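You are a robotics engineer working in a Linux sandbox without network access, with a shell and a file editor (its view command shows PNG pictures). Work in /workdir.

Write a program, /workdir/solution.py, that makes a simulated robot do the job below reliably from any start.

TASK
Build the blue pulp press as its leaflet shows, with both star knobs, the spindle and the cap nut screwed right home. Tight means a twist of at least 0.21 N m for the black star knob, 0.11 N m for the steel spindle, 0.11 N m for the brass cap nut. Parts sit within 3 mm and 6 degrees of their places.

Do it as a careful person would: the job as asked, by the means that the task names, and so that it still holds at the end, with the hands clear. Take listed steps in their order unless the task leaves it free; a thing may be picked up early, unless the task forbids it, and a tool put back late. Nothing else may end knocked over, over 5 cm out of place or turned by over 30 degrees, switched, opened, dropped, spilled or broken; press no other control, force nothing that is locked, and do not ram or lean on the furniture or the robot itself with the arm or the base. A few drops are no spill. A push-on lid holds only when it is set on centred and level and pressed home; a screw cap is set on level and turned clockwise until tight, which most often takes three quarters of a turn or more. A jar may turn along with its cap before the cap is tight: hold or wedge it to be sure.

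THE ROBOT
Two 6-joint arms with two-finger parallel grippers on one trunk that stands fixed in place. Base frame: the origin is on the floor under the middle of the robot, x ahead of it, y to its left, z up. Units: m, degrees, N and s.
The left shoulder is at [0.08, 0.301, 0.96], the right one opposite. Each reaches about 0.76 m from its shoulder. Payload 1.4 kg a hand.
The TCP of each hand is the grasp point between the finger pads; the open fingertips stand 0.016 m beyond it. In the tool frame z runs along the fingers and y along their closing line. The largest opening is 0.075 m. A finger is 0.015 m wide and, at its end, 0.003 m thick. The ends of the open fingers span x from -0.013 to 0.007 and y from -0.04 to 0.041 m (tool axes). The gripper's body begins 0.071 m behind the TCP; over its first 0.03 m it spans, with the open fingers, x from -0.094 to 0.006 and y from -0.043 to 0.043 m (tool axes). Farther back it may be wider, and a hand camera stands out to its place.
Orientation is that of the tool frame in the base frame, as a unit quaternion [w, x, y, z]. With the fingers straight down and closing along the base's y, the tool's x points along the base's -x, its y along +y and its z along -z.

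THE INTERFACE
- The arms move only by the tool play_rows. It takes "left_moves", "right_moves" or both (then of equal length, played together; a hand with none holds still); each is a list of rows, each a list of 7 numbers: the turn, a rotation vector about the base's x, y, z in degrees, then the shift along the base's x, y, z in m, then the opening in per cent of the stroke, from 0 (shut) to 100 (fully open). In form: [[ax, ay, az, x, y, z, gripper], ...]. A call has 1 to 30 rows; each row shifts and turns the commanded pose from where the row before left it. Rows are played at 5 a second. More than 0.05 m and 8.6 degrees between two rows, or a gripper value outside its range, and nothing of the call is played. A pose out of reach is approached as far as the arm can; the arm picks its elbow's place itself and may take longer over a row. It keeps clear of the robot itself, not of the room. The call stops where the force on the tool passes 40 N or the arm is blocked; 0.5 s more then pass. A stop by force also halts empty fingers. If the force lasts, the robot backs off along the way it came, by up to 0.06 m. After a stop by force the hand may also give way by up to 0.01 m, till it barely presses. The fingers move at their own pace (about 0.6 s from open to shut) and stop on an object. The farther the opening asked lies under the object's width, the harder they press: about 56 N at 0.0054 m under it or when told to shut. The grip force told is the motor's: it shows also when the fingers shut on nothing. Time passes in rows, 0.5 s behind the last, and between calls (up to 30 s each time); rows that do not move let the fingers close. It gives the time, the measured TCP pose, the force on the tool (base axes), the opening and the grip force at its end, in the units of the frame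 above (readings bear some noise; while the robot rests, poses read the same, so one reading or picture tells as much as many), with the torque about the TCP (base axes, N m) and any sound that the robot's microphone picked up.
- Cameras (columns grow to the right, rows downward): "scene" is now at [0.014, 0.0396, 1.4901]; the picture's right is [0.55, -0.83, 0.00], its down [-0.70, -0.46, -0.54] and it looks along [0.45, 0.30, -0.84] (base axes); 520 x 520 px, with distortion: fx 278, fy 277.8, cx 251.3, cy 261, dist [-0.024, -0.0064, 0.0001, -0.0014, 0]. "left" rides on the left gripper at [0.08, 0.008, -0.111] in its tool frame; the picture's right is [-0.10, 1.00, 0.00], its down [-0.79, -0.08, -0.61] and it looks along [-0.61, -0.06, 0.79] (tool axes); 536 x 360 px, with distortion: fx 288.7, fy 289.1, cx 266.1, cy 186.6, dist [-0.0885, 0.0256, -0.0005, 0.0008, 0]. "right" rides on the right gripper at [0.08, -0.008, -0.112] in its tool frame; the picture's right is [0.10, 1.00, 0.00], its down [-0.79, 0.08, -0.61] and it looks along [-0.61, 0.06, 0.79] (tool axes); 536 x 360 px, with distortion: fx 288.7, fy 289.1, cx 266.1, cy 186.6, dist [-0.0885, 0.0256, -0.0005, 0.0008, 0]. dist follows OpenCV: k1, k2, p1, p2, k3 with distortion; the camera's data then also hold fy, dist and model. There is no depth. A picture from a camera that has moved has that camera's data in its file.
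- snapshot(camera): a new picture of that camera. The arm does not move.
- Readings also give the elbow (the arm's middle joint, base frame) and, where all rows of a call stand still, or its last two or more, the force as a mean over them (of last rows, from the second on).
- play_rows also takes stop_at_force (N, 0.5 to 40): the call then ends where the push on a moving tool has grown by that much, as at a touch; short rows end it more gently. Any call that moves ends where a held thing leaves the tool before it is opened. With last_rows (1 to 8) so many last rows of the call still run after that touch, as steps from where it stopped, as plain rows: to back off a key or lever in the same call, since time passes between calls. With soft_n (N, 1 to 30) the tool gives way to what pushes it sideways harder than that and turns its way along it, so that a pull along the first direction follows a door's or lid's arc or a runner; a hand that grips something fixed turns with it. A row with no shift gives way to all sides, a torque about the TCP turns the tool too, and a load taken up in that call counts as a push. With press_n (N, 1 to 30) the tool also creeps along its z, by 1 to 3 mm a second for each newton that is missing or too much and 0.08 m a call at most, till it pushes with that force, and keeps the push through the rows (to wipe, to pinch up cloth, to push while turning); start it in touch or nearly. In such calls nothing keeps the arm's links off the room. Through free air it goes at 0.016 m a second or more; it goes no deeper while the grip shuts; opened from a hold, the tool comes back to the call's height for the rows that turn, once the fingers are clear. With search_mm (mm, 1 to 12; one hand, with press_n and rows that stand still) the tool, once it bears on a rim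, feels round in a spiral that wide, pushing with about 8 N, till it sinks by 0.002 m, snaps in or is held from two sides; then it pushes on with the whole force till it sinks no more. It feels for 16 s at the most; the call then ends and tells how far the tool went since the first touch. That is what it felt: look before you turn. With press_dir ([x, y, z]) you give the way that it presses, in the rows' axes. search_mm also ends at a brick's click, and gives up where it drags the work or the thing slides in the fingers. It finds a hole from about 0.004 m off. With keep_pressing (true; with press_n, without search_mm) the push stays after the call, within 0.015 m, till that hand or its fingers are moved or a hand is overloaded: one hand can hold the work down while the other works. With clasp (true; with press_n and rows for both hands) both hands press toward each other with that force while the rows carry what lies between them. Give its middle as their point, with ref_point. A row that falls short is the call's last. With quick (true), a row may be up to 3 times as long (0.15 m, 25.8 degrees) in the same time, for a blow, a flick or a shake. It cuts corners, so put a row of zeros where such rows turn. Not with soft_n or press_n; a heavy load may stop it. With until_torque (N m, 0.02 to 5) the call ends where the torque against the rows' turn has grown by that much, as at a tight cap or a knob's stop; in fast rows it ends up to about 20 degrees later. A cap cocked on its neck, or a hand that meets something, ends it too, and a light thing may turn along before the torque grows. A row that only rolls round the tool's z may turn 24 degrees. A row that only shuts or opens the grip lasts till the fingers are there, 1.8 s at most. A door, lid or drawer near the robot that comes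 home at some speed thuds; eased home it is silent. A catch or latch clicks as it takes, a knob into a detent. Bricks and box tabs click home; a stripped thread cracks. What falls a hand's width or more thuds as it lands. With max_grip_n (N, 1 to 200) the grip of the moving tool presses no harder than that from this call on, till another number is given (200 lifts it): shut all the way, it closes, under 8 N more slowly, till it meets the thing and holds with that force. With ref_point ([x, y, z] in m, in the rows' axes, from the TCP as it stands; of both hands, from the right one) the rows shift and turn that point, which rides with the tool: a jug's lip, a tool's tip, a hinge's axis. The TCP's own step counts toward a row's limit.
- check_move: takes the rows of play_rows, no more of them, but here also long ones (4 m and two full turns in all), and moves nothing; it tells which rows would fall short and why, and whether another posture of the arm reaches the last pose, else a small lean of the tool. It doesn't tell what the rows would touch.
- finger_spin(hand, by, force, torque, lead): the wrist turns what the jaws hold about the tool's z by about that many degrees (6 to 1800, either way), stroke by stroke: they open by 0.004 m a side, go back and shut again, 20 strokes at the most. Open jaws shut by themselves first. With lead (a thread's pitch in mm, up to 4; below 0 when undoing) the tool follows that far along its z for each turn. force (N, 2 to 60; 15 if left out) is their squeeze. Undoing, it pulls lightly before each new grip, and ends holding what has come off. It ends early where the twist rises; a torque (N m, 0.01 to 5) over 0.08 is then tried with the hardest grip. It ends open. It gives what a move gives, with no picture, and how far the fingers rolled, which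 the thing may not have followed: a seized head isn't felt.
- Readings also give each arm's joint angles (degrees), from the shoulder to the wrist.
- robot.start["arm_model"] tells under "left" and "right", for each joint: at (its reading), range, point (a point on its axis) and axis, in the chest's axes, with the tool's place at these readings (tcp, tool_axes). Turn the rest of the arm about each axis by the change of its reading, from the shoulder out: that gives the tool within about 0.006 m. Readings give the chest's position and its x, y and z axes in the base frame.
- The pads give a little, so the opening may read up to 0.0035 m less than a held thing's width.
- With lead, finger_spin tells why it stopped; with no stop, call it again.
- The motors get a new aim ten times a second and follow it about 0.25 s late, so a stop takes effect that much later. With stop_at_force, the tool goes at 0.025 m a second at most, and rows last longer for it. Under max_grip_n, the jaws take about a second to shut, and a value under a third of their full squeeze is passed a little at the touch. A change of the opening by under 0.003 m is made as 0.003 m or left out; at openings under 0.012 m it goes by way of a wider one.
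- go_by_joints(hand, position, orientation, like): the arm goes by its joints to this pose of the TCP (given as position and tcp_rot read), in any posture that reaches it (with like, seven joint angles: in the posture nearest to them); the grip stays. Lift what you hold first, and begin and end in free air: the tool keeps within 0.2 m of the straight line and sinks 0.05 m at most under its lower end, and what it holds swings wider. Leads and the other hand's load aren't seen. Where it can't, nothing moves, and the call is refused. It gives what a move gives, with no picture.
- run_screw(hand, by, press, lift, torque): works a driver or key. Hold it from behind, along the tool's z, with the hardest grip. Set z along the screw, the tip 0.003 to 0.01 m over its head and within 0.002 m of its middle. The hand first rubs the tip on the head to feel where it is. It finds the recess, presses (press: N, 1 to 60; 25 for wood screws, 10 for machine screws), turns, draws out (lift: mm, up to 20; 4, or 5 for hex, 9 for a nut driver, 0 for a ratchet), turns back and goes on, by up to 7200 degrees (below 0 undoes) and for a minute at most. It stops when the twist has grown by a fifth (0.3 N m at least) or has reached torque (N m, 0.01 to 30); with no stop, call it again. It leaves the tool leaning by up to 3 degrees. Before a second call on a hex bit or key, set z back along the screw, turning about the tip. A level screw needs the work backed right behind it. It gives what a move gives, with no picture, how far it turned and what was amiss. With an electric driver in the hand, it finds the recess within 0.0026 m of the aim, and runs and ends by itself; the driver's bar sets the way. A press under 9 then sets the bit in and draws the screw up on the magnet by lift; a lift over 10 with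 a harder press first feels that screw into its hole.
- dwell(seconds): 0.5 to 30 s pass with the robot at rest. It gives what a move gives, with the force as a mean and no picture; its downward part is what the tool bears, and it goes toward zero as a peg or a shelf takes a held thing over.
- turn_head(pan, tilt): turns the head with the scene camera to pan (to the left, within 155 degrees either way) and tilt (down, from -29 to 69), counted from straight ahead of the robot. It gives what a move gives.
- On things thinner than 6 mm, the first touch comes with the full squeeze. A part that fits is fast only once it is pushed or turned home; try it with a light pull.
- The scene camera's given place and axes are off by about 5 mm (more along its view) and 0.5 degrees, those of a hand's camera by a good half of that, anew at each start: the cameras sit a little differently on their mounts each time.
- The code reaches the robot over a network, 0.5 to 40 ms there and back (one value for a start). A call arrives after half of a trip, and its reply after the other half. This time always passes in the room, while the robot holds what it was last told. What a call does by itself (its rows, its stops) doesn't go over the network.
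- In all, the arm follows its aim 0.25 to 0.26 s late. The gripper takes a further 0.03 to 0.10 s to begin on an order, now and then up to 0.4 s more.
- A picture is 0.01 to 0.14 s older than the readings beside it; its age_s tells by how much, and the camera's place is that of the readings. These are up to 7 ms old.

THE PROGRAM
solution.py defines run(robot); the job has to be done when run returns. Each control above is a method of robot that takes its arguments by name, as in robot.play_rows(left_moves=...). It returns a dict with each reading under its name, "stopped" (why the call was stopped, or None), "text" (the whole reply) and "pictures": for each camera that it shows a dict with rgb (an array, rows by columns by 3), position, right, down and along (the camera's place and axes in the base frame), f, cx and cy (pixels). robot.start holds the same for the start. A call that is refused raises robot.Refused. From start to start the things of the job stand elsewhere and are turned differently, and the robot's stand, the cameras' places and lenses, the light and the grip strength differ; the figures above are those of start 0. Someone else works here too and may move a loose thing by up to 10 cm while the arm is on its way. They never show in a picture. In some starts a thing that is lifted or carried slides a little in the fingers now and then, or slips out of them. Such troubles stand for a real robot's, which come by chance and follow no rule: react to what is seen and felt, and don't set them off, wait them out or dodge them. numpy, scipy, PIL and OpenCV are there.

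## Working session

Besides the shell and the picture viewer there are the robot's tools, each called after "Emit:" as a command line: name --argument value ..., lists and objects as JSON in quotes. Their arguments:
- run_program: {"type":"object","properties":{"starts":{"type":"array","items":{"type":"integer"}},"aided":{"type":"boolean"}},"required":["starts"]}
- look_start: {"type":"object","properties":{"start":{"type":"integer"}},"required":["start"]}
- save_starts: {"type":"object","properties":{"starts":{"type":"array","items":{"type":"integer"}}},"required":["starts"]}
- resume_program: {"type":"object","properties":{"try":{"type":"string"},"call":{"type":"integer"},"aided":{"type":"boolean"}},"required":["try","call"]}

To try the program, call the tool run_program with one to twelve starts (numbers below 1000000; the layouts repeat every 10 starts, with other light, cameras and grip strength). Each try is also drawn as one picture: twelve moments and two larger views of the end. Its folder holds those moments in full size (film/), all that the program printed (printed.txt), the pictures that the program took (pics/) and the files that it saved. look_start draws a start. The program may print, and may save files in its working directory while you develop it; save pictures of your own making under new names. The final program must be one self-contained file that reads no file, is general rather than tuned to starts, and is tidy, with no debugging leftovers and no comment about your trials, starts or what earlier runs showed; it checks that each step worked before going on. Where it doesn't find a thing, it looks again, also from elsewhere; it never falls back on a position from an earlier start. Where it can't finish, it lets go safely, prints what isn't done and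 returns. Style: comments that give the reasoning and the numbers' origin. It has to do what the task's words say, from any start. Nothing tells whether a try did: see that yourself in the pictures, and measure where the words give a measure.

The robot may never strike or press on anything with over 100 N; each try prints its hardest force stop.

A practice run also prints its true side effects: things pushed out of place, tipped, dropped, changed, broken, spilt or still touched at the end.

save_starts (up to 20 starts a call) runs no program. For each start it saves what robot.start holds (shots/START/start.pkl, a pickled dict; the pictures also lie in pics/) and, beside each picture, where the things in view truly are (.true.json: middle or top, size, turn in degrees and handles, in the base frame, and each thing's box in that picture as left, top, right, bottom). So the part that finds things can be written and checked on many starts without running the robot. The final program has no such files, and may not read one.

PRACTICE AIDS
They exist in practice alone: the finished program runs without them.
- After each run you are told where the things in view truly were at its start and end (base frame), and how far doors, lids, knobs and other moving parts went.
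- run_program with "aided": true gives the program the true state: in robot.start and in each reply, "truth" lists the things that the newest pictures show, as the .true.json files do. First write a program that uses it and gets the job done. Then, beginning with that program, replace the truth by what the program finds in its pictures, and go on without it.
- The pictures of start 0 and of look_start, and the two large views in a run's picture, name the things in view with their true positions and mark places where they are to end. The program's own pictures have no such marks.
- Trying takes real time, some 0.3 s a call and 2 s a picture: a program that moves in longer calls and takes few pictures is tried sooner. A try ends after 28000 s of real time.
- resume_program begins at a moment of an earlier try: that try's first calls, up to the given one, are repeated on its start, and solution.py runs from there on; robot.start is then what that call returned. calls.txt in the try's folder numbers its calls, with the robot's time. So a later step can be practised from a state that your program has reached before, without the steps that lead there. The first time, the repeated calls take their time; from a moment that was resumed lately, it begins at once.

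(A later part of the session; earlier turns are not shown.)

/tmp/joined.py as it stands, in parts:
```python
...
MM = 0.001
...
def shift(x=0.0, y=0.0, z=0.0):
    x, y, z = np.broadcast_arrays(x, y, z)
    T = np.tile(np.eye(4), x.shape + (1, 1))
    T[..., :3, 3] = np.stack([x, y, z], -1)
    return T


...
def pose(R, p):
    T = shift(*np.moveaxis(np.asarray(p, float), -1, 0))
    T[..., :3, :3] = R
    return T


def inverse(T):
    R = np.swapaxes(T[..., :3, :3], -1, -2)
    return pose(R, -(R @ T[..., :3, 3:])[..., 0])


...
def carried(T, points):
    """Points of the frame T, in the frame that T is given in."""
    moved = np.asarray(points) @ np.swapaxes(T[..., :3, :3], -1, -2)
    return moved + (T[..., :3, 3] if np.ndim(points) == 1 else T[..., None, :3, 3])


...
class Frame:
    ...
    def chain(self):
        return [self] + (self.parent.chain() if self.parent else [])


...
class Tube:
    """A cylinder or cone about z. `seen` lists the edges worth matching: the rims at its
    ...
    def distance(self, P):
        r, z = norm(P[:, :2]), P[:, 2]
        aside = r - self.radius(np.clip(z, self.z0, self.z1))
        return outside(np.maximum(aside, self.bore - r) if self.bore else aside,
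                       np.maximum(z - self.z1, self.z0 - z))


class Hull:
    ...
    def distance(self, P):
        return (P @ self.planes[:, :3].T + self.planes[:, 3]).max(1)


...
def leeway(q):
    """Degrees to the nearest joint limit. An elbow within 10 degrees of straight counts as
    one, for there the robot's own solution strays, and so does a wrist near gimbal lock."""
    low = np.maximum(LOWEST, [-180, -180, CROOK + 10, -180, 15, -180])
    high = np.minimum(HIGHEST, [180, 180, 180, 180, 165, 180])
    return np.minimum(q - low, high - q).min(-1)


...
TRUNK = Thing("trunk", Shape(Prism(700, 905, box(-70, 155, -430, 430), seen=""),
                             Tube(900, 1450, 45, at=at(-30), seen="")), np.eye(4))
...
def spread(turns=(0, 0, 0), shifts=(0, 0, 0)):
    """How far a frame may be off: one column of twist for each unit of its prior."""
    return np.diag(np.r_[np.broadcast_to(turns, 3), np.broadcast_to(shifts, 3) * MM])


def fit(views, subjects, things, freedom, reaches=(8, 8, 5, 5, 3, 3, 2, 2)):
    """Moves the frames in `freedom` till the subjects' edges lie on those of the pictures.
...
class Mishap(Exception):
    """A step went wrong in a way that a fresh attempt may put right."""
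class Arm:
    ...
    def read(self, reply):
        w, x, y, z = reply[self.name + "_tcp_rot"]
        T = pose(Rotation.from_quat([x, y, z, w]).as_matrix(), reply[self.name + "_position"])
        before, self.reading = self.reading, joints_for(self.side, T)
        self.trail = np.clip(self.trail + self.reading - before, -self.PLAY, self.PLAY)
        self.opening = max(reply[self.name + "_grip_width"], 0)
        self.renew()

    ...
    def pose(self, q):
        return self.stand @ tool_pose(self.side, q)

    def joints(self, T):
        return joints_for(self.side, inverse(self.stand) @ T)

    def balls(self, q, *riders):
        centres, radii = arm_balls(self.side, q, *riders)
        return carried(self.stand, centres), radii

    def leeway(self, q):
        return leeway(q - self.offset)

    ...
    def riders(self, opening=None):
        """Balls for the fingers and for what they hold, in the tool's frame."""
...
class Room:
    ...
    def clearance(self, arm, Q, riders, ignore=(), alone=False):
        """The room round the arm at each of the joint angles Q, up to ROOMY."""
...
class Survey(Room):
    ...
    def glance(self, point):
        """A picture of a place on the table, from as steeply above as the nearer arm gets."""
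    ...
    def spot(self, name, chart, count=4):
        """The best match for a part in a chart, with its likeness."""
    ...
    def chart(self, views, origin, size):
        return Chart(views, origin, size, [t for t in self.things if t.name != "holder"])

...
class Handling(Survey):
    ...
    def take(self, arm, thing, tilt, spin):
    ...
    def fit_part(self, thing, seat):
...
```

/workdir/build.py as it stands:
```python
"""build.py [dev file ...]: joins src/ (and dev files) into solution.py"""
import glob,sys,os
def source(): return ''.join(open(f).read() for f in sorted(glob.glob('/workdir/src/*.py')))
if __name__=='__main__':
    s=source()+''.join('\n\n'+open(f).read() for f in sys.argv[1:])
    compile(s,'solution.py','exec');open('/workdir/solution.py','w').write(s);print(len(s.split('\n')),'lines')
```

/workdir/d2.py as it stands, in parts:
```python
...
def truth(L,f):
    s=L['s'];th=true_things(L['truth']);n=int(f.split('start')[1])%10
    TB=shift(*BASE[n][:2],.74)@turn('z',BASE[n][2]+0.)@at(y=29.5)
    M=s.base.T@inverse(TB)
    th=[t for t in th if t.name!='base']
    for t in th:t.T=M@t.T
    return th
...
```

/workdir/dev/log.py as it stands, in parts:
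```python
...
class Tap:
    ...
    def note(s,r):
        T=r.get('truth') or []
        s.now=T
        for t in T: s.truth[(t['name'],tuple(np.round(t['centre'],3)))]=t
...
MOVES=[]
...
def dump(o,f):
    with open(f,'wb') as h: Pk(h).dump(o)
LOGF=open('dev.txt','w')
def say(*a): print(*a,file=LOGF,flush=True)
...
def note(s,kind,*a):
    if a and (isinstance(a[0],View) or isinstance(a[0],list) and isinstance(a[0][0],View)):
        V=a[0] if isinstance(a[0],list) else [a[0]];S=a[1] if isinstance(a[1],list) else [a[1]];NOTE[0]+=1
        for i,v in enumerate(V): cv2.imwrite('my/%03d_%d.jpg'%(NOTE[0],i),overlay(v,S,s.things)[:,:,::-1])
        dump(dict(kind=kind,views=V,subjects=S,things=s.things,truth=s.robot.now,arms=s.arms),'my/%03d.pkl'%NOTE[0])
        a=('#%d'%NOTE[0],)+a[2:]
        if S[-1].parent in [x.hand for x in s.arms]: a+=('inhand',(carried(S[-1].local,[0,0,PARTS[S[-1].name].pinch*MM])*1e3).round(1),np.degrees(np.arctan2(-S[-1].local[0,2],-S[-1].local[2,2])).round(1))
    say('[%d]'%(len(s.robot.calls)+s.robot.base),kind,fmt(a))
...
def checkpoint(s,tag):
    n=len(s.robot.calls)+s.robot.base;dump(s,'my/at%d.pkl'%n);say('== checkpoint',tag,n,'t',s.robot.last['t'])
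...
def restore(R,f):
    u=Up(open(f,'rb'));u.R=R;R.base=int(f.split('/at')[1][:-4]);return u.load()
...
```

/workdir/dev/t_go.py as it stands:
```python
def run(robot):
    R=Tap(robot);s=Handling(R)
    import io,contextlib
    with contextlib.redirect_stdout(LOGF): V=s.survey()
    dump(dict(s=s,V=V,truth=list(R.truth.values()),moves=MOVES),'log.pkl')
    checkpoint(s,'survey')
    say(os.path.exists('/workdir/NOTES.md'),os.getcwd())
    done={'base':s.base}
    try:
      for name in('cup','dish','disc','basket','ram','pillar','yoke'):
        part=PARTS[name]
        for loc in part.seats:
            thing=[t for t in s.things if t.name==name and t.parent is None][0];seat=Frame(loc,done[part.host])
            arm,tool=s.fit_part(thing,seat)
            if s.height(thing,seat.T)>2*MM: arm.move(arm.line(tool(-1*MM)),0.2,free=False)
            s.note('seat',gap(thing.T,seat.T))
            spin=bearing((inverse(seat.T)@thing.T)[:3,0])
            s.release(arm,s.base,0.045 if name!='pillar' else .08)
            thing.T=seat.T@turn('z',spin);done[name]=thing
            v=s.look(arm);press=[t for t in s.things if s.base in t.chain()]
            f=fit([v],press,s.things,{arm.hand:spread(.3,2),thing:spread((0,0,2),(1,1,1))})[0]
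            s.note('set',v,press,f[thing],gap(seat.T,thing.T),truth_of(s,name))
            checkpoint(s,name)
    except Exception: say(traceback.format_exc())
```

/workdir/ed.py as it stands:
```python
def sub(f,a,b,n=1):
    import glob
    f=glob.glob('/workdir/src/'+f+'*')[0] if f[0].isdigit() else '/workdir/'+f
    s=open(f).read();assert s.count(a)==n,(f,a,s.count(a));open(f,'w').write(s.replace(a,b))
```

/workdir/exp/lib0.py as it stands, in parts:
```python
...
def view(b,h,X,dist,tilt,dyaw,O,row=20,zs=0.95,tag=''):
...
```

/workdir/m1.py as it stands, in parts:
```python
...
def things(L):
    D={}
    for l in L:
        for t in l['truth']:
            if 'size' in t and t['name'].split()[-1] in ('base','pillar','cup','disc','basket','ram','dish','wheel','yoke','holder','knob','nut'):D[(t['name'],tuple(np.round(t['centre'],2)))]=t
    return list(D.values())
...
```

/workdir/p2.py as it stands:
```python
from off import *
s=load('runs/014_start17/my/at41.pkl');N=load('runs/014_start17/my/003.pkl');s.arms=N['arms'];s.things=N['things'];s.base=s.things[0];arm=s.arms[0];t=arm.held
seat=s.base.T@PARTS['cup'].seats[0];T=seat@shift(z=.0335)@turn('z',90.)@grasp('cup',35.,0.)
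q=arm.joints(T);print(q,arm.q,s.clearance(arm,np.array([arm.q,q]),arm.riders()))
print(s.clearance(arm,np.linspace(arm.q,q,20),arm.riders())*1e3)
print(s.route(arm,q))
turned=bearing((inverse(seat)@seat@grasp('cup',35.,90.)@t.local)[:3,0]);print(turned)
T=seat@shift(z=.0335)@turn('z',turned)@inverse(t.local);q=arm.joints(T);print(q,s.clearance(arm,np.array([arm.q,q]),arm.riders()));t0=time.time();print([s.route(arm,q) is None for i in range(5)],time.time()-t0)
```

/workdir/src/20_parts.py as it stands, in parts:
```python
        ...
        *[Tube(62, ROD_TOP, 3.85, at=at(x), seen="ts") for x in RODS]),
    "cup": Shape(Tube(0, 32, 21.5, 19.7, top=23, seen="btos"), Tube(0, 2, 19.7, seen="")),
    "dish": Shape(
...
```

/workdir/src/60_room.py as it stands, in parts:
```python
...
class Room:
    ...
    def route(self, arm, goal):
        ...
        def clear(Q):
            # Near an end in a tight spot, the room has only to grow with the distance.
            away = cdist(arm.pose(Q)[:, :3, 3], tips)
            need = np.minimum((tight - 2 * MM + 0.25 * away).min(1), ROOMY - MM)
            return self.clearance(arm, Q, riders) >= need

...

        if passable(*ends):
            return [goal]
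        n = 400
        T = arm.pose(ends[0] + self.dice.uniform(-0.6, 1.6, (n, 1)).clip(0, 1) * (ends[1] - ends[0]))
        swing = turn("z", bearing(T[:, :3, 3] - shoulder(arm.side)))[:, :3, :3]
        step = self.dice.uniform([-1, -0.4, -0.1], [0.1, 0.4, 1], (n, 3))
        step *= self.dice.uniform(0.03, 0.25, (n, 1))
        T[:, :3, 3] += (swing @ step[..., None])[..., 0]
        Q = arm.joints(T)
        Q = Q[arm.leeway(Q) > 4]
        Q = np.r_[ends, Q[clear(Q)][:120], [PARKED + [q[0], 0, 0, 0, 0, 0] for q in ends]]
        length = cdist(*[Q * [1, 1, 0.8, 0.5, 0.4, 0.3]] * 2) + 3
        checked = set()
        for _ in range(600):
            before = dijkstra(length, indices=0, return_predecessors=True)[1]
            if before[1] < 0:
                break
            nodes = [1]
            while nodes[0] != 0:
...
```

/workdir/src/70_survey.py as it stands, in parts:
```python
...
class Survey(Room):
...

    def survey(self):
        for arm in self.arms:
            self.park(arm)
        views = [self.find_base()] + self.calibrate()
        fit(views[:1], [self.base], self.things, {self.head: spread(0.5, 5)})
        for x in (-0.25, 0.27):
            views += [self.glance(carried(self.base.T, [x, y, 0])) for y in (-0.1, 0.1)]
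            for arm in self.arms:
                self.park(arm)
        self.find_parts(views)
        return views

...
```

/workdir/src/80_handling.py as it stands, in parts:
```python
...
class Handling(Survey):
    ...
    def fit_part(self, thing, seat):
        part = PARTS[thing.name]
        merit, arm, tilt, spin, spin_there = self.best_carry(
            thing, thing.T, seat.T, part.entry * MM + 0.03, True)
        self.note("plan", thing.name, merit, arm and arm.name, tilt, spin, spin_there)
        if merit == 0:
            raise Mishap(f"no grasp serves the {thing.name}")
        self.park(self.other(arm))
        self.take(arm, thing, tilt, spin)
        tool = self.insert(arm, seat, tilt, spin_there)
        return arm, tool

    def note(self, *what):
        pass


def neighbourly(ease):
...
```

```bash
cd /workdir; cat > e.py <<'E'
from ed import sub
sub('60','''        T[:, :3, 3] += (swing @ step[..., None])[..., 0]
        Q = arm.joints(T)
''','''        T[:, :3, 3] += (swing @ step[..., None])[..., 0]
        over_ends = shift(z=np.array([0.03, 0.06, 0.1, 0.14, 0.18]))[:, None] @ arm.pose(ends)
        Q = arm.joints(np.r_[over_ends.reshape(-1, 4, 4), T])
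''')
sub('60',"(tight - 2 * MM + 0.25 * away)","(tight - 2 * MM + 0.12 * away)")
sub('70','''    def survey(self):''','''    def place_view(self, view):
        """Corrects a hand's picture by the things that are known."""
        known = [t for t in self.things if t.name not in ("leaflet", "spindle")]
        fit([view], known, self.things, {view.camera.parent: spread(0.4, 3)}, (6, 4, 3, 2))
        return view

    def find_again(self, thing):
        """Looks for a thing that has been moved: round its last place, then everywhere."""
        self.things.remove(thing)
        last, views = np.r_[thing.T[:2, 3], self.table], []
        for size, points in (((0.34, 0.34), [last, last]),):
            views += [self.place_view(self.glance(point)) for point in points]
            merit, found = self.spot(thing.name, self.chart(views, shift(*last), size))
            self.note("again", thing.name, self.log)
            if merit > 0.4:
                thing.parent, thing.local = None, found.T
                self.things.append(thing)
                return
        raise Mishap(f"the {thing.name} is nowhere to be seen")

    def survey(self):''')
sub('80','''        self.take(arm, thing, tilt, spin)
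''','''        try:
            self.take(arm, thing, tilt, spin)
        except Mishap:
            if arm.held:
                raise
            self.find_again(thing)
            return self.fit_part(thing, seat)
''')
sub('20',"Tube(0, 32, 21.5, 19.7, top=23","Tube(0, 32, 20.6, 19.7, top=23")
s=open('dev/t_go.py').read()
s=s.replace('''    import io,contextlib
    with contextlib.redirect_stdout(LOGF): V=s.survey()
    dump(dict(s=s,V=V,truth=list(R.truth.values()),moves=MOVES),'log.pkl')
    checkpoint(s,'survey')
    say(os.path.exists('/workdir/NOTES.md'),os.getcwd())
    done={'base':s.base}
''','''    import io,contextlib
    if robot.start['t']>1: s=restore(R,open('/workdir/resume.txt').read().strip())
    else:
        with contextlib.redirect_stdout(io.StringIO()): V=s.survey()
        dump(dict(s=s,V=V,truth=list(R.truth.values()),moves=MOVES),'log.pkl')
        checkpoint(s,'survey')
    done={t.name:t for t in s.things if s.base in t.chain()}
''').replace("        for loc in part.seats:\n","        for loc in part.seats[sum(t.name==name and t.parent is s.base for t in s.things):]:\n")
open('dev/t_go.py','w').write(s)
E
python3 e.py; python3 p2.py | tail -1; python3 build.py dev/log.py dev/t_go.py; head -5 runs/014_start17/calls.txt; tail -3 runs/014_start17/calls.txt | cut -c1-200; grep -n "^4[0-3]" runs/014_start17/calls.txt | cut -c1-150; grep -c . runs/014_start17/calls.txt
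```

```text
[True, True, True, True, True] 25.17779541015625
1839 lines
1 3.0 s play_rows
2 5.7 s play_rows
3 5.8 s snapshot
4 13.0 s play_rows
5 13.1 s snapshot
53 160.8 s play_rows
54 163.3 s play_rows
55 163.3 s snapshot
40:40 110.3 s snapshot
41:41 114.4 s play_rows
42:42 148.1 s play_rows
43:43 148.2 s snapshot
55
```

```bash
cd /workdir; cat >> p2.py <<'E'
for z in (0,.01,.02,.03,.05,.08,.1,.14,.18):
    Q=arm.joints(shift(z=z)@T)[None];print(z,arm.leeway(Q),s.clearance(arm,Q,arm.riders())*1e3,[(t.name,round(1e3*d[0],1)) for t in s.things+[TRUNK] for d in[(lambda c,r:(t.shape.distance(carried(inverse(t.T),c[0]))-r).min(keepdims=True))(*arm.balls(Q,arm.riders()))] if d<.025])
E
sed -i 's/print(\[s.route(arm,q) is None.*//; s/^print(s.route.*//' p2.py;  python3 p2.py | tail -9
```

```text
0 [52.37] [9.3] [('base', np.float64(9.3))]
0.01 [52.37] [10.14] [('base', np.float64(10.1))]
0.02 [52.38] [11.18] [('base', np.float64(11.2))]
0.03 [52.38] [17.86] [('base', np.float64(17.9))]
0.05 [52.39] [25.] []
0.08 [52.41] [25.] []
0.1 [50.3] [25.] []
0.14 [41.74] [25.] []
0.18 [32.69] [25.] []
```

```bash
cd /workdir && wc -l src/*.py dev/*.py && ls
```

```text
  357 src/10_shapes.py
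   82 src/20_parts.py
  140 src/30_kinematics.py
  173 src/40_vision.py
  159 src/45_search.py
  179 src/50_arm.py
  153 src/60_room.py
  218 src/70_survey.py
  260 src/80_handling.py
   88 dev/log.py
   25 dev/t_go.py
   26 dev/t_settle.py
   19 dev/t_survey.py
 1879 total
F.pkl
G.pkl
build.py
c1.py
c2.py
c3.py
c4.py
c5.py
cams.pkl
cams2.pkl
d1.py
d2.py
d3.py
d4.py
d5.py
d6.py
d7.py
d8.py
d9.py
dev
e.py
ed.py
exp
kin.py
lay.py
lay2.py
m1.py
m2.py
m3.py
m4.py
m5.py
m6.py
m7.py
off.py
old
p1.py
p2.py
pics
plot.py
runs
sheet.py
shots
solution.py
src
start0
util.py
v.py
```

```bash
cd /workdir && cat src/00*.py src/10*.py src/20*.py
```

```text
"""Builds the blue pulp press in the order of its leaflet.

Lengths are in m and angles in degrees, but shapes are drawn up in mm. A pose is a
4 x 4 matrix; most functions also take whole stacks of them.
"""
import copy
import itertools
from typing import NamedTuple

import cv2
import numpy as np
from scipy.optimize import least_squares
from scipy.sparse.csgraph import dijkstra
from scipy.spatial import ConvexHull, cKDTree
from scipy.spatial.distance import cdist
from scipy.spatial.transform import Rotation

MM = 0.001


# ---------------------------------------------------------------------------- poses

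def shift(x=0.0, y=0.0, z=0.0):
    x, y, z = np.broadcast_arrays(x, y, z)
    T = np.tile(np.eye(4), x.shape + (1, 1))
    T[..., :3, 3] = np.stack([x, y, z], -1)
    return T


def turn(axis, degrees):
    a = np.radians(degrees)
    i, j = {"x": (1, 2), "y": (2, 0), "z": (0, 1)}[axis]
    T = np.tile(np.eye(4), np.shape(a) + (1, 1))
    T[..., i, i] = T[..., j, j] = np.cos(a)
    T[..., j, i], T[..., i, j] = np.sin(a), -np.sin(a)
    return T


def pose(R, p):
    T = shift(*np.moveaxis(np.asarray(p, float), -1, 0))
    T[..., :3, :3] = R
    return T


def inverse(T):
    R = np.swapaxes(T[..., :3, :3], -1, -2)
    return pose(R, -(R @ T[..., :3, 3:])[..., 0])


def squared(T):
    """T with its axes at right angles again; rounding errors would grow with each update."""
    U, _, V = np.linalg.svd(T[:3, :3])
    return pose(U @ V, T[:3, 3])


def carried(T, points):
    """Points of the frame T, in the frame that T is given in."""
    moved = np.asarray(points) @ np.swapaxes(T[..., :3, :3], -1, -2)
    return moved + (T[..., :3, 3] if np.ndim(points) == 1 else T[..., None, :3, 3])


def nudged(T, twist):
    """T turned about its own origin (twist[:3]) and shifted (twist[3:]), in outer axes."""
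    R = Rotation.from_rotvec(twist[..., :3], degrees=True).as_matrix()
    return pose(R @ T[..., :3, :3], T[..., :3, 3] + twist[..., 3:])


def gap(A, B):
    """The twist that takes pose A to pose B."""
    R = B[..., :3, :3] @ np.swapaxes(A[..., :3, :3], -1, -2)
    return np.concatenate([Rotation.from_matrix(R).as_rotvec(degrees=True),
                           B[..., :3, 3] - A[..., :3, 3]], -1)


def norm(v):
    return np.sqrt(np.sum(np.square(v), -1))


def unit(v):
    return v / (norm(v)[..., None] + 1e-12)


def bearing(v):
    return np.degrees(np.arctan2(v[..., 1], v[..., 0]))


def wrapped(angle, period=360):
    return (angle + period / 2) % period - period / 2


def lean(T):
    """Angle between a pose's z and the vertical."""
    return np.degrees(np.arccos(np.clip(T[..., 2, 2], -1, 1)))


def grid(*axes):
    return [a.ravel() for a in np.meshgrid(*axes, indexing="ij")]


class Frame:
    """A pose that may ride on another: a part on the press or in a hand, a hand's camera."""

    def __init__(self, local, parent=None):
        self.local, self.parent = local, parent

    @property
    def T(self):
        return self.local if self.parent is None else self.parent.T @ self.local

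    @T.setter
    def T(self, T):
        self.local = squared(T if self.parent is None else inverse(self.parent.T) @ T)

    def attach(self, parent):
        T, self.parent = self.T, parent
        self.T = T

    def chain(self):
        return [self] + (self.parent.chain() if self.parent else [])


# --------------------------------------------------------------------------- solids
# One description of each thing serves for its edges in a picture, for what it hides
# and for the room that the arms have to leave it.

EDGE_STEP = 2 * MM      # about 3 px in a hand's close view: samples are near independent


def steps(length, least=2):
    """Evenly spread fractions along an edge."""
    n = max(least, int(length / EDGE_STEP))
    return (np.arange(n)[:, None] + 0.5) / n


class Tube:
    """A cylinder or cone about z. `seen` lists the edges worth matching: the rims at its
    bottom and top, the bore's rims over and under, and the sides. A grain of rings or of
    flutes is too fine to be matched, but shows in the direction of the picture's edges."""

    def __init__(self, z0, z1, r, bore=0, top=None, at=np.eye(4), seen="btous"):
        self.z0, self.z1, self.r0, self.bore = z0 * MM, z1 * MM, r * MM, bore * MM
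        self.r1 = self.r0 if top is None else top * MM
        self.at, self.seen = at, seen

    def radius(self, z):
        return self.r0 + (self.r1 - self.r0) * (z - self.z0) / (self.z1 - self.z0)

    @staticmethod
    def ring(r, z):
        a = 2 * np.pi * steps(2 * np.pi * r, 12)
        c, s = np.cos(a), np.sin(a)
        return np.c_[r * c, r * s, z + 0 * a], np.c_[-s, c, 0 * a]

    def rims(self):
        for key, r, z in (("b", self.r0, self.z0), ("t", self.r1, self.z1),
                          ("o", self.bore, self.z1), ("u", self.bore, self.z0)):
            if key in self.seen and r > 0:
                yield self.ring(r, z)

    def skin(self):
        heights = np.linspace(self.z0, self.z1, 2 + int((self.z1 - self.z0) / (15 * MM)))
        return np.concatenate([self.ring(self.radius(z), z)[0][::4] for z in heights])

    def sides(self, eye):
        r, d = self.radius(eye[2]), norm(eye[:2])
        if "s" in self.seen and abs(r) < d:
            for a in np.arctan2(eye[1], eye[0]) + np.array([-1, 1]) * np.arccos(r / d):
                u = np.array([np.cos(a), np.sin(a)])
                yield segment(np.r_[self.r0 * u, self.z0], np.r_[self.r1 * u, self.z1])

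    def grain(self, eye):
        if set("rf") & set(self.seen):
            a = np.arctan2(eye[1], eye[0]) + np.array([-0.5, 0, 0.5])
            for c, s in zip(np.cos(a), np.sin(a)):
                P, along = segment(*[np.array([self.r0 * c, self.r0 * s, z]) for z in (self.z0, self.z1)])
                yield P, along if "f" in self.seen else 0 * along + [-s, c, 0]

    def blocks(self, P, D, slack):
        """Whether the segments from P to P + D run through it, deeper than `slack`."""
        dz = np.where(np.abs(D[:, 2]) < 1e-9, 1e-9, D[:, 2])
        ends = (np.array([[self.z0 + slack], [self.z1 - slack]]) - P[:, 2]) / dz
        t0, t1 = np.maximum(ends.min(0), 0), np.minimum(ends.max(0), 1)
        p, d = P[:, :2], D[:, :2]
        nearest = np.clip(-(p * d).sum(1) / ((d * d).sum(1) + 1e-15), t0, t1)
        t = np.stack([t0, nearest, t1])
        r = norm(p + d * t[..., None])
        inside = (r < self.radius(P[:, 2] + t * dz) - slack).any(0)
        return (t1 > t0) & inside & (r.max(0) > (self.bore + slack if self.bore else -1))

    def distance(self, P):
        r, z = norm(P[:, :2]), P[:, 2]
        aside = r - self.radius(np.clip(z, self.z0, self.z1))
        return outside(np.maximum(aside, self.bore - r) if self.bore else aside,
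                       np.maximum(z - self.z1, self.z0 - z))


class Hull:
    """The convex body round some points, with no edges to match."""

    def __init__(self, corners, at=np.eye(4)):
        self.corners, self.at = np.array(corners) * MM, at
        self.planes = np.unique(ConvexHull(self.corners).equations.round(9), axis=0)

    def rims(self):
        return ()

    def sides(self, eye):
        return ()

    grain = sides

    def skin(self):
        return self.corners

    def blocks(self, P, D, slack):
        rate = D @ self.planes[:, :3].T
        rate[np.abs(rate) < 1e-9] = 1e-9
        t = -(P @ self.planes[:, :3].T + self.planes[:, 3] + slack) / rate
        return np.where(rate < 0, t, 0).max(1) < np.where(rate > 0, t, 1).min(1).clip(None, 1)

    def distance(self, P):
        return (P @ self.planes[:, :3].T + self.planes[:, 3]).max(1)


class Prism(Hull):
    """A convex outline drawn up along z."""

    def __init__(self, z0, z1, outline, at=np.eye(4), seen="bts"):
        super().__init__([(x, y, z) for z in (z0, z1) for x, y in outline], at)
        self.loops, self.seen = self.corners.reshape(2, -1, 3), seen

    def rims(self):
        for key, loop in zip("bt", self.loops):
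            if key in self.seen:
                sides = np.roll(loop, -1, 0) - loop
                run = np.r_[0, np.cumsum(norm(sides))]
                along = steps(run[-1])[:, 0] * run[-1]
                i = np.searchsorted(run, along) - 1
                yield loop[i] + unit(sides[i]) * (along - run[i])[:, None], unit(sides[i])

    def sides(self, eye):
        if "s" in self.seen:
            low, high = self.loops
            a = wrapped(bearing(low - eye) - bearing(low.mean(0) - eye))
            for i in (a.argmin(), a.argmax()):
                yield segment(low[i], high[i])

    def skin(self):
        return np.concatenate([self.corners] + [P[::5] for P, _ in self.rims()])


class Outline(Hull):
    """A line of edges that hides nothing."""

    def __init__(self, corners, at=np.eye(4)):
        self.corners, self.at = np.array(corners) * MM, at

    def rims(self):
        return [segment(a, b) for a, b in zip(self.corners, self.corners[1:])]

    def blocks(self, P, D, slack):
        return np.zeros(len(P), bool)

    def distance(self, P):
        return np.ones(len(P))


def segment(a, b):
    t = steps(norm(b - a))
    return a + t * (b - a), np.tile(unit(b - a), (len(t), 1))


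def outside(a, b):
    """Distance from a body, given the distances across it and along it."""
    return np.where((a > 0) & (b > 0), np.hypot(a, b), np.maximum(a, b))


def rounded(centres, r):
    """Outline round circles of radius r whose centres are listed anticlockwise."""
    c = np.array(centres, float)
    facing = bearing(np.roll(c, -1, 0) - c) - 90
    points = []
    for centre, start, end in zip(c, np.roll(facing, 1), facing):
        a = np.radians(start + np.linspace(0, (end - start) % 360, 5))
        points += list(centre + r * np.c_[np.cos(a), np.sin(a)])
    return points


def box(x0, x1, y0, y1, r=0):
    corners = [(x1 - r, y0 + r), (x1 - r, y1 - r), (x0 + r, y1 - r), (x0 + r, y0 + r)]
    return rounded(corners, r) if r else corners


def at(x=0, y=0, z=0):
    return shift(x * MM, y * MM, z * MM)


class Shape:
    """Solids that make up one rigid thing."""

    def __init__(self, *solids):
        self.solids = [(s, inverse(s.at)) for s in solids]
        self.skin = np.concatenate([carried(s.at, s.skin()) for s in solids])
        self.centre = (self.skin.min(0) + self.skin.max(0)) / 2
        self.radius = norm(self.skin - self.centre).max()
        self.rims = [(np.zeros((0, 3)),) * 2]
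        for s in solids:
            middle = s.skin().mean(0)[2]
            for P, tangent in s.rims():
                # Where a rim only runs through a neighbouring solid there is no edge.
                probe = carried(s.at, P + [0, 0, MM] * np.sign(middle - P[:, 2:]))
                open_ = np.ones(len(P), bool)
                for other, back in self.solids:
                    if other is not s:
                        open_ &= other.distance(carried(back, probe)) > -0.1 * MM
                self.rims.append((carried(s.at, P[open_]), tangent[open_] @ s.at[:3, :3].T))

    def edges(self, eye):
        """Points on its edges as seen from `eye`, and the edges' directions there."""
        return self.lines(self.rims, lambda s, back: s.sides(carried(back, eye)))

    def grain(self, eye):
        return self.lines(self.rims[:1], lambda s, back: s.grain(carried(back, eye)))

    def lines(self, fixed, of_solid):
        found = fixed + [(carried(s.at, P), tangent @ s.at[:3, :3].T)
                         for s, back in self.solids for P, tangent in of_solid(s, back)]
        return [np.concatenate(a) for a in zip(*found)]

    def hides(self, P, eye):
        hidden = np.zeros(len(P), bool)
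        near = np.flatnonzero(passing(P, eye, self.centre[None])[:, 0] < self.radius + MM)
        for s, back in self.solids if len(near) else ():
            Q = carried(back, P[near])
            hidden[near] |= s.blocks(Q, carried(back, eye) - Q, 0.3 * MM)
        return hidden

    def distance(self, P):
        return np.min([s.distance(carried(back, P)) for s, back in self.solids], 0)


def passing(P, eye, centres):
    """How near the lines of sight from `eye` to the points P pass the centres."""
    D, C = P - eye, centres - eye
    along, length = D @ C.T, (D * D).sum(1)[:, None] + 1e-12
    t = np.clip(along / length, 0, 1)
    return np.sqrt(np.maximum((C * C).sum(1) - 2 * t * along + t * t * length, 0))


class Thing(Frame):
    def __init__(self, name, shape, T, parent=None):
        super().__init__(T, parent)
        self.name, self.shape = name, shape

    def hides(self, P, eye):
        back = inverse(self.T)
        return self.shape.hides(carried(back, P), carried(back, eye))


# ------------------------------------------------------------------------ the press
# Sizes in mm, measured in close pictures of the parts. Each part's origin is the middle
# of its underside as it sits in the press. The base's x runs through both rods and its
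# tongue points along -y.

RODS = (-75, 75)
ROD_TOP = 176
CUP_RING = -82.4

SHAPES = {
    "base": Shape(
        Prism(0, 11.5, box(-97.7, 97.7, -53.7, 53.7, 18), seen="bt"),
        Prism(0, 11.5, box(-30.8, 30.8, -112.7, 0, 18), seen="bt"),
        Tube(11.5, 15, 24.5, 22.4, at=at(y=CUP_RING), seen="o"),
        Tube(11.5, 46, 39.2, top=30.3, seen="bs"),
        Tube(46, 52.5, 46.5, seen="t"),
        Tube(46, 60.3, 51.7, 46.3, seen="btos"),
        *[Tube(11.5, 62, 15.4, top=11.9, at=at(x)) for x in RODS],
        *[Tube(62, ROD_TOP, 3.85, at=at(x), seen="ts") for x in RODS]),
    "cup": Shape(Tube(0, 32, 20.6, 19.7, top=23, seen="btos"), Tube(0, 2, 19.7, seen="")),
    "dish": Shape(
        Tube(0, 22, 46, 43, seen="btos"), Tube(0, 4, 43, seen="t"), Tube(4, 13, 3, seen="s"),
        Tube(45, 74, 6, at=at(z=8) @ turn("x", 90), seen="ts"),
        *[Prism(4, 12, box(35, 43, -4, 4), at=turn("z", a), seen="")
          for a in (45, 135, 225, 315)]),
    "disc": Shape(Tube(0, 14, 29, 4.1)),
    "basket": Shape(Tube(0, 60, 34, 31)),
    "ram": Shape(Tube(0, 8, 30), Tube(8, 60, 10.6)),
    "pillar": Shape(Tube(0, 80, 10, 5.3)),
    "yoke": Shape(
        Prism(0, 18, box(-66, -10, -10, 10), seen="bt"),
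        Prism(0, 18, box(10, 66, -10, 10), seen="bt"),
        Tube(0, 18, 17.9, 8, seen="bts"), Tube(18, 22, 13, 9, seen="btos"),
        *[Tube(0, 18, 14.9, 4.5, at=at(x)) for x in RODS]),
    "knob": Shape(
        Prism(7, 21, rounded([(11.5 * np.sin(a), -11.5 * np.cos(a))
                              for a in np.radians(range(0, 360, 72))], 5)),
        Tube(0, 7, 9, seen="bs"), Tube(20.5, 21, 4, seen="t")),
    "spindle": Shape(
        Tube(0, 36, 6.7, seen="bsr"), Tube(36, 52, 14.5, seen="btsf"), Tube(52, 75.5, 5, seen="tsf"),
        Tube(75.5, 86, 3, seen="ts")),
    "wheel": Shape(Tube(0, 8, 40, 31), Tube(0, 24, 13, 5.4, seen="tos")),
    "nut": Shape(Tube(0, 10, 12), Tube(10, 15, 11, top=9, seen="s"),
                 Tube(15, 19.5, 9, top=4, seen="s")),
    "holder": Shape(
        Prism(0, 7.5, box(-26, 26, -75, 75, 6), seen="bt"),
        Tube(7.5, 47, 14, 8, at=at(y=52), seen="btos"),
        *[Tube(7.5, 30, 3.5, at=at(y=y), seen="") for y in (-4, -54)]),
    "leaflet": Shape(
        Prism(-8, 0, box(-213, 213, -5, 320), at=at(z=6) @ turn("x", 56), seen=""),
        Outline([(-213, 100, 0), (-213, 0, 0), (213, 0, 0), (213, 100, 0)],
                at=at(z=6) @ turn("x", 52))),
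}


class Part(NamedTuple):
    """How a part is held and where it goes; lengths in mm."""
    pinch: float    # height at which the fingers take it
    width: float    # its width there
    squeeze: float  # N
    weight: float   # N, from the wrist's sag
    host: str       # the part that guides it to its place
    seats: list     # that place, in the host's frame
    entry: float    # height over the seat at which the host begins to guide it
    turns: int = 0  # how many turned positions look and fit alike; 0 for a round part


PARTS = {
    "cup": Part(24, 45, 12, 0.2, "base", [at(y=CUP_RING, z=11.5)], 3.5),
    "dish": Part(15.5, 6, 40, 0.8, "base", [at(z=52.5)], 7.8, turns=1),
    "disc": Part(12.5, 58, 25, 0.3, "dish", [at(z=4)], 9),
    "basket": Part(48, 68, 25, 0.8, "dish", [at(z=4)], 14),
    "ram": Part(54, 21, 30, 0.3, "basket", [at(z=14)], 46),
    "pillar": Part(60, 20, 30, 0.5, "base", [at(x, z=62) for x in RODS], ROD_TOP - 62),
    "yoke": Part(15, 36, 40, 0.8, "base", [at(z=142)], ROD_TOP - 142, turns=2),
    "knob": Part(15.5, 31, 20, 0.2, "base", [at(x, z=160) for x in RODS], ROD_TOP - 160),
    "spindle": Part(46, 29, 30, 0.8, "yoke", [at(z=-14)], 36),
    "wheel": Part(21, 26, 30, 0.4, "spindle", [at(z=52)], 34),
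    "nut": Part(12.5, 24, 20, 0.3, "spindle", [at(z=76)], 10),
}cat: 'src/00*.py': No such file or directory
```

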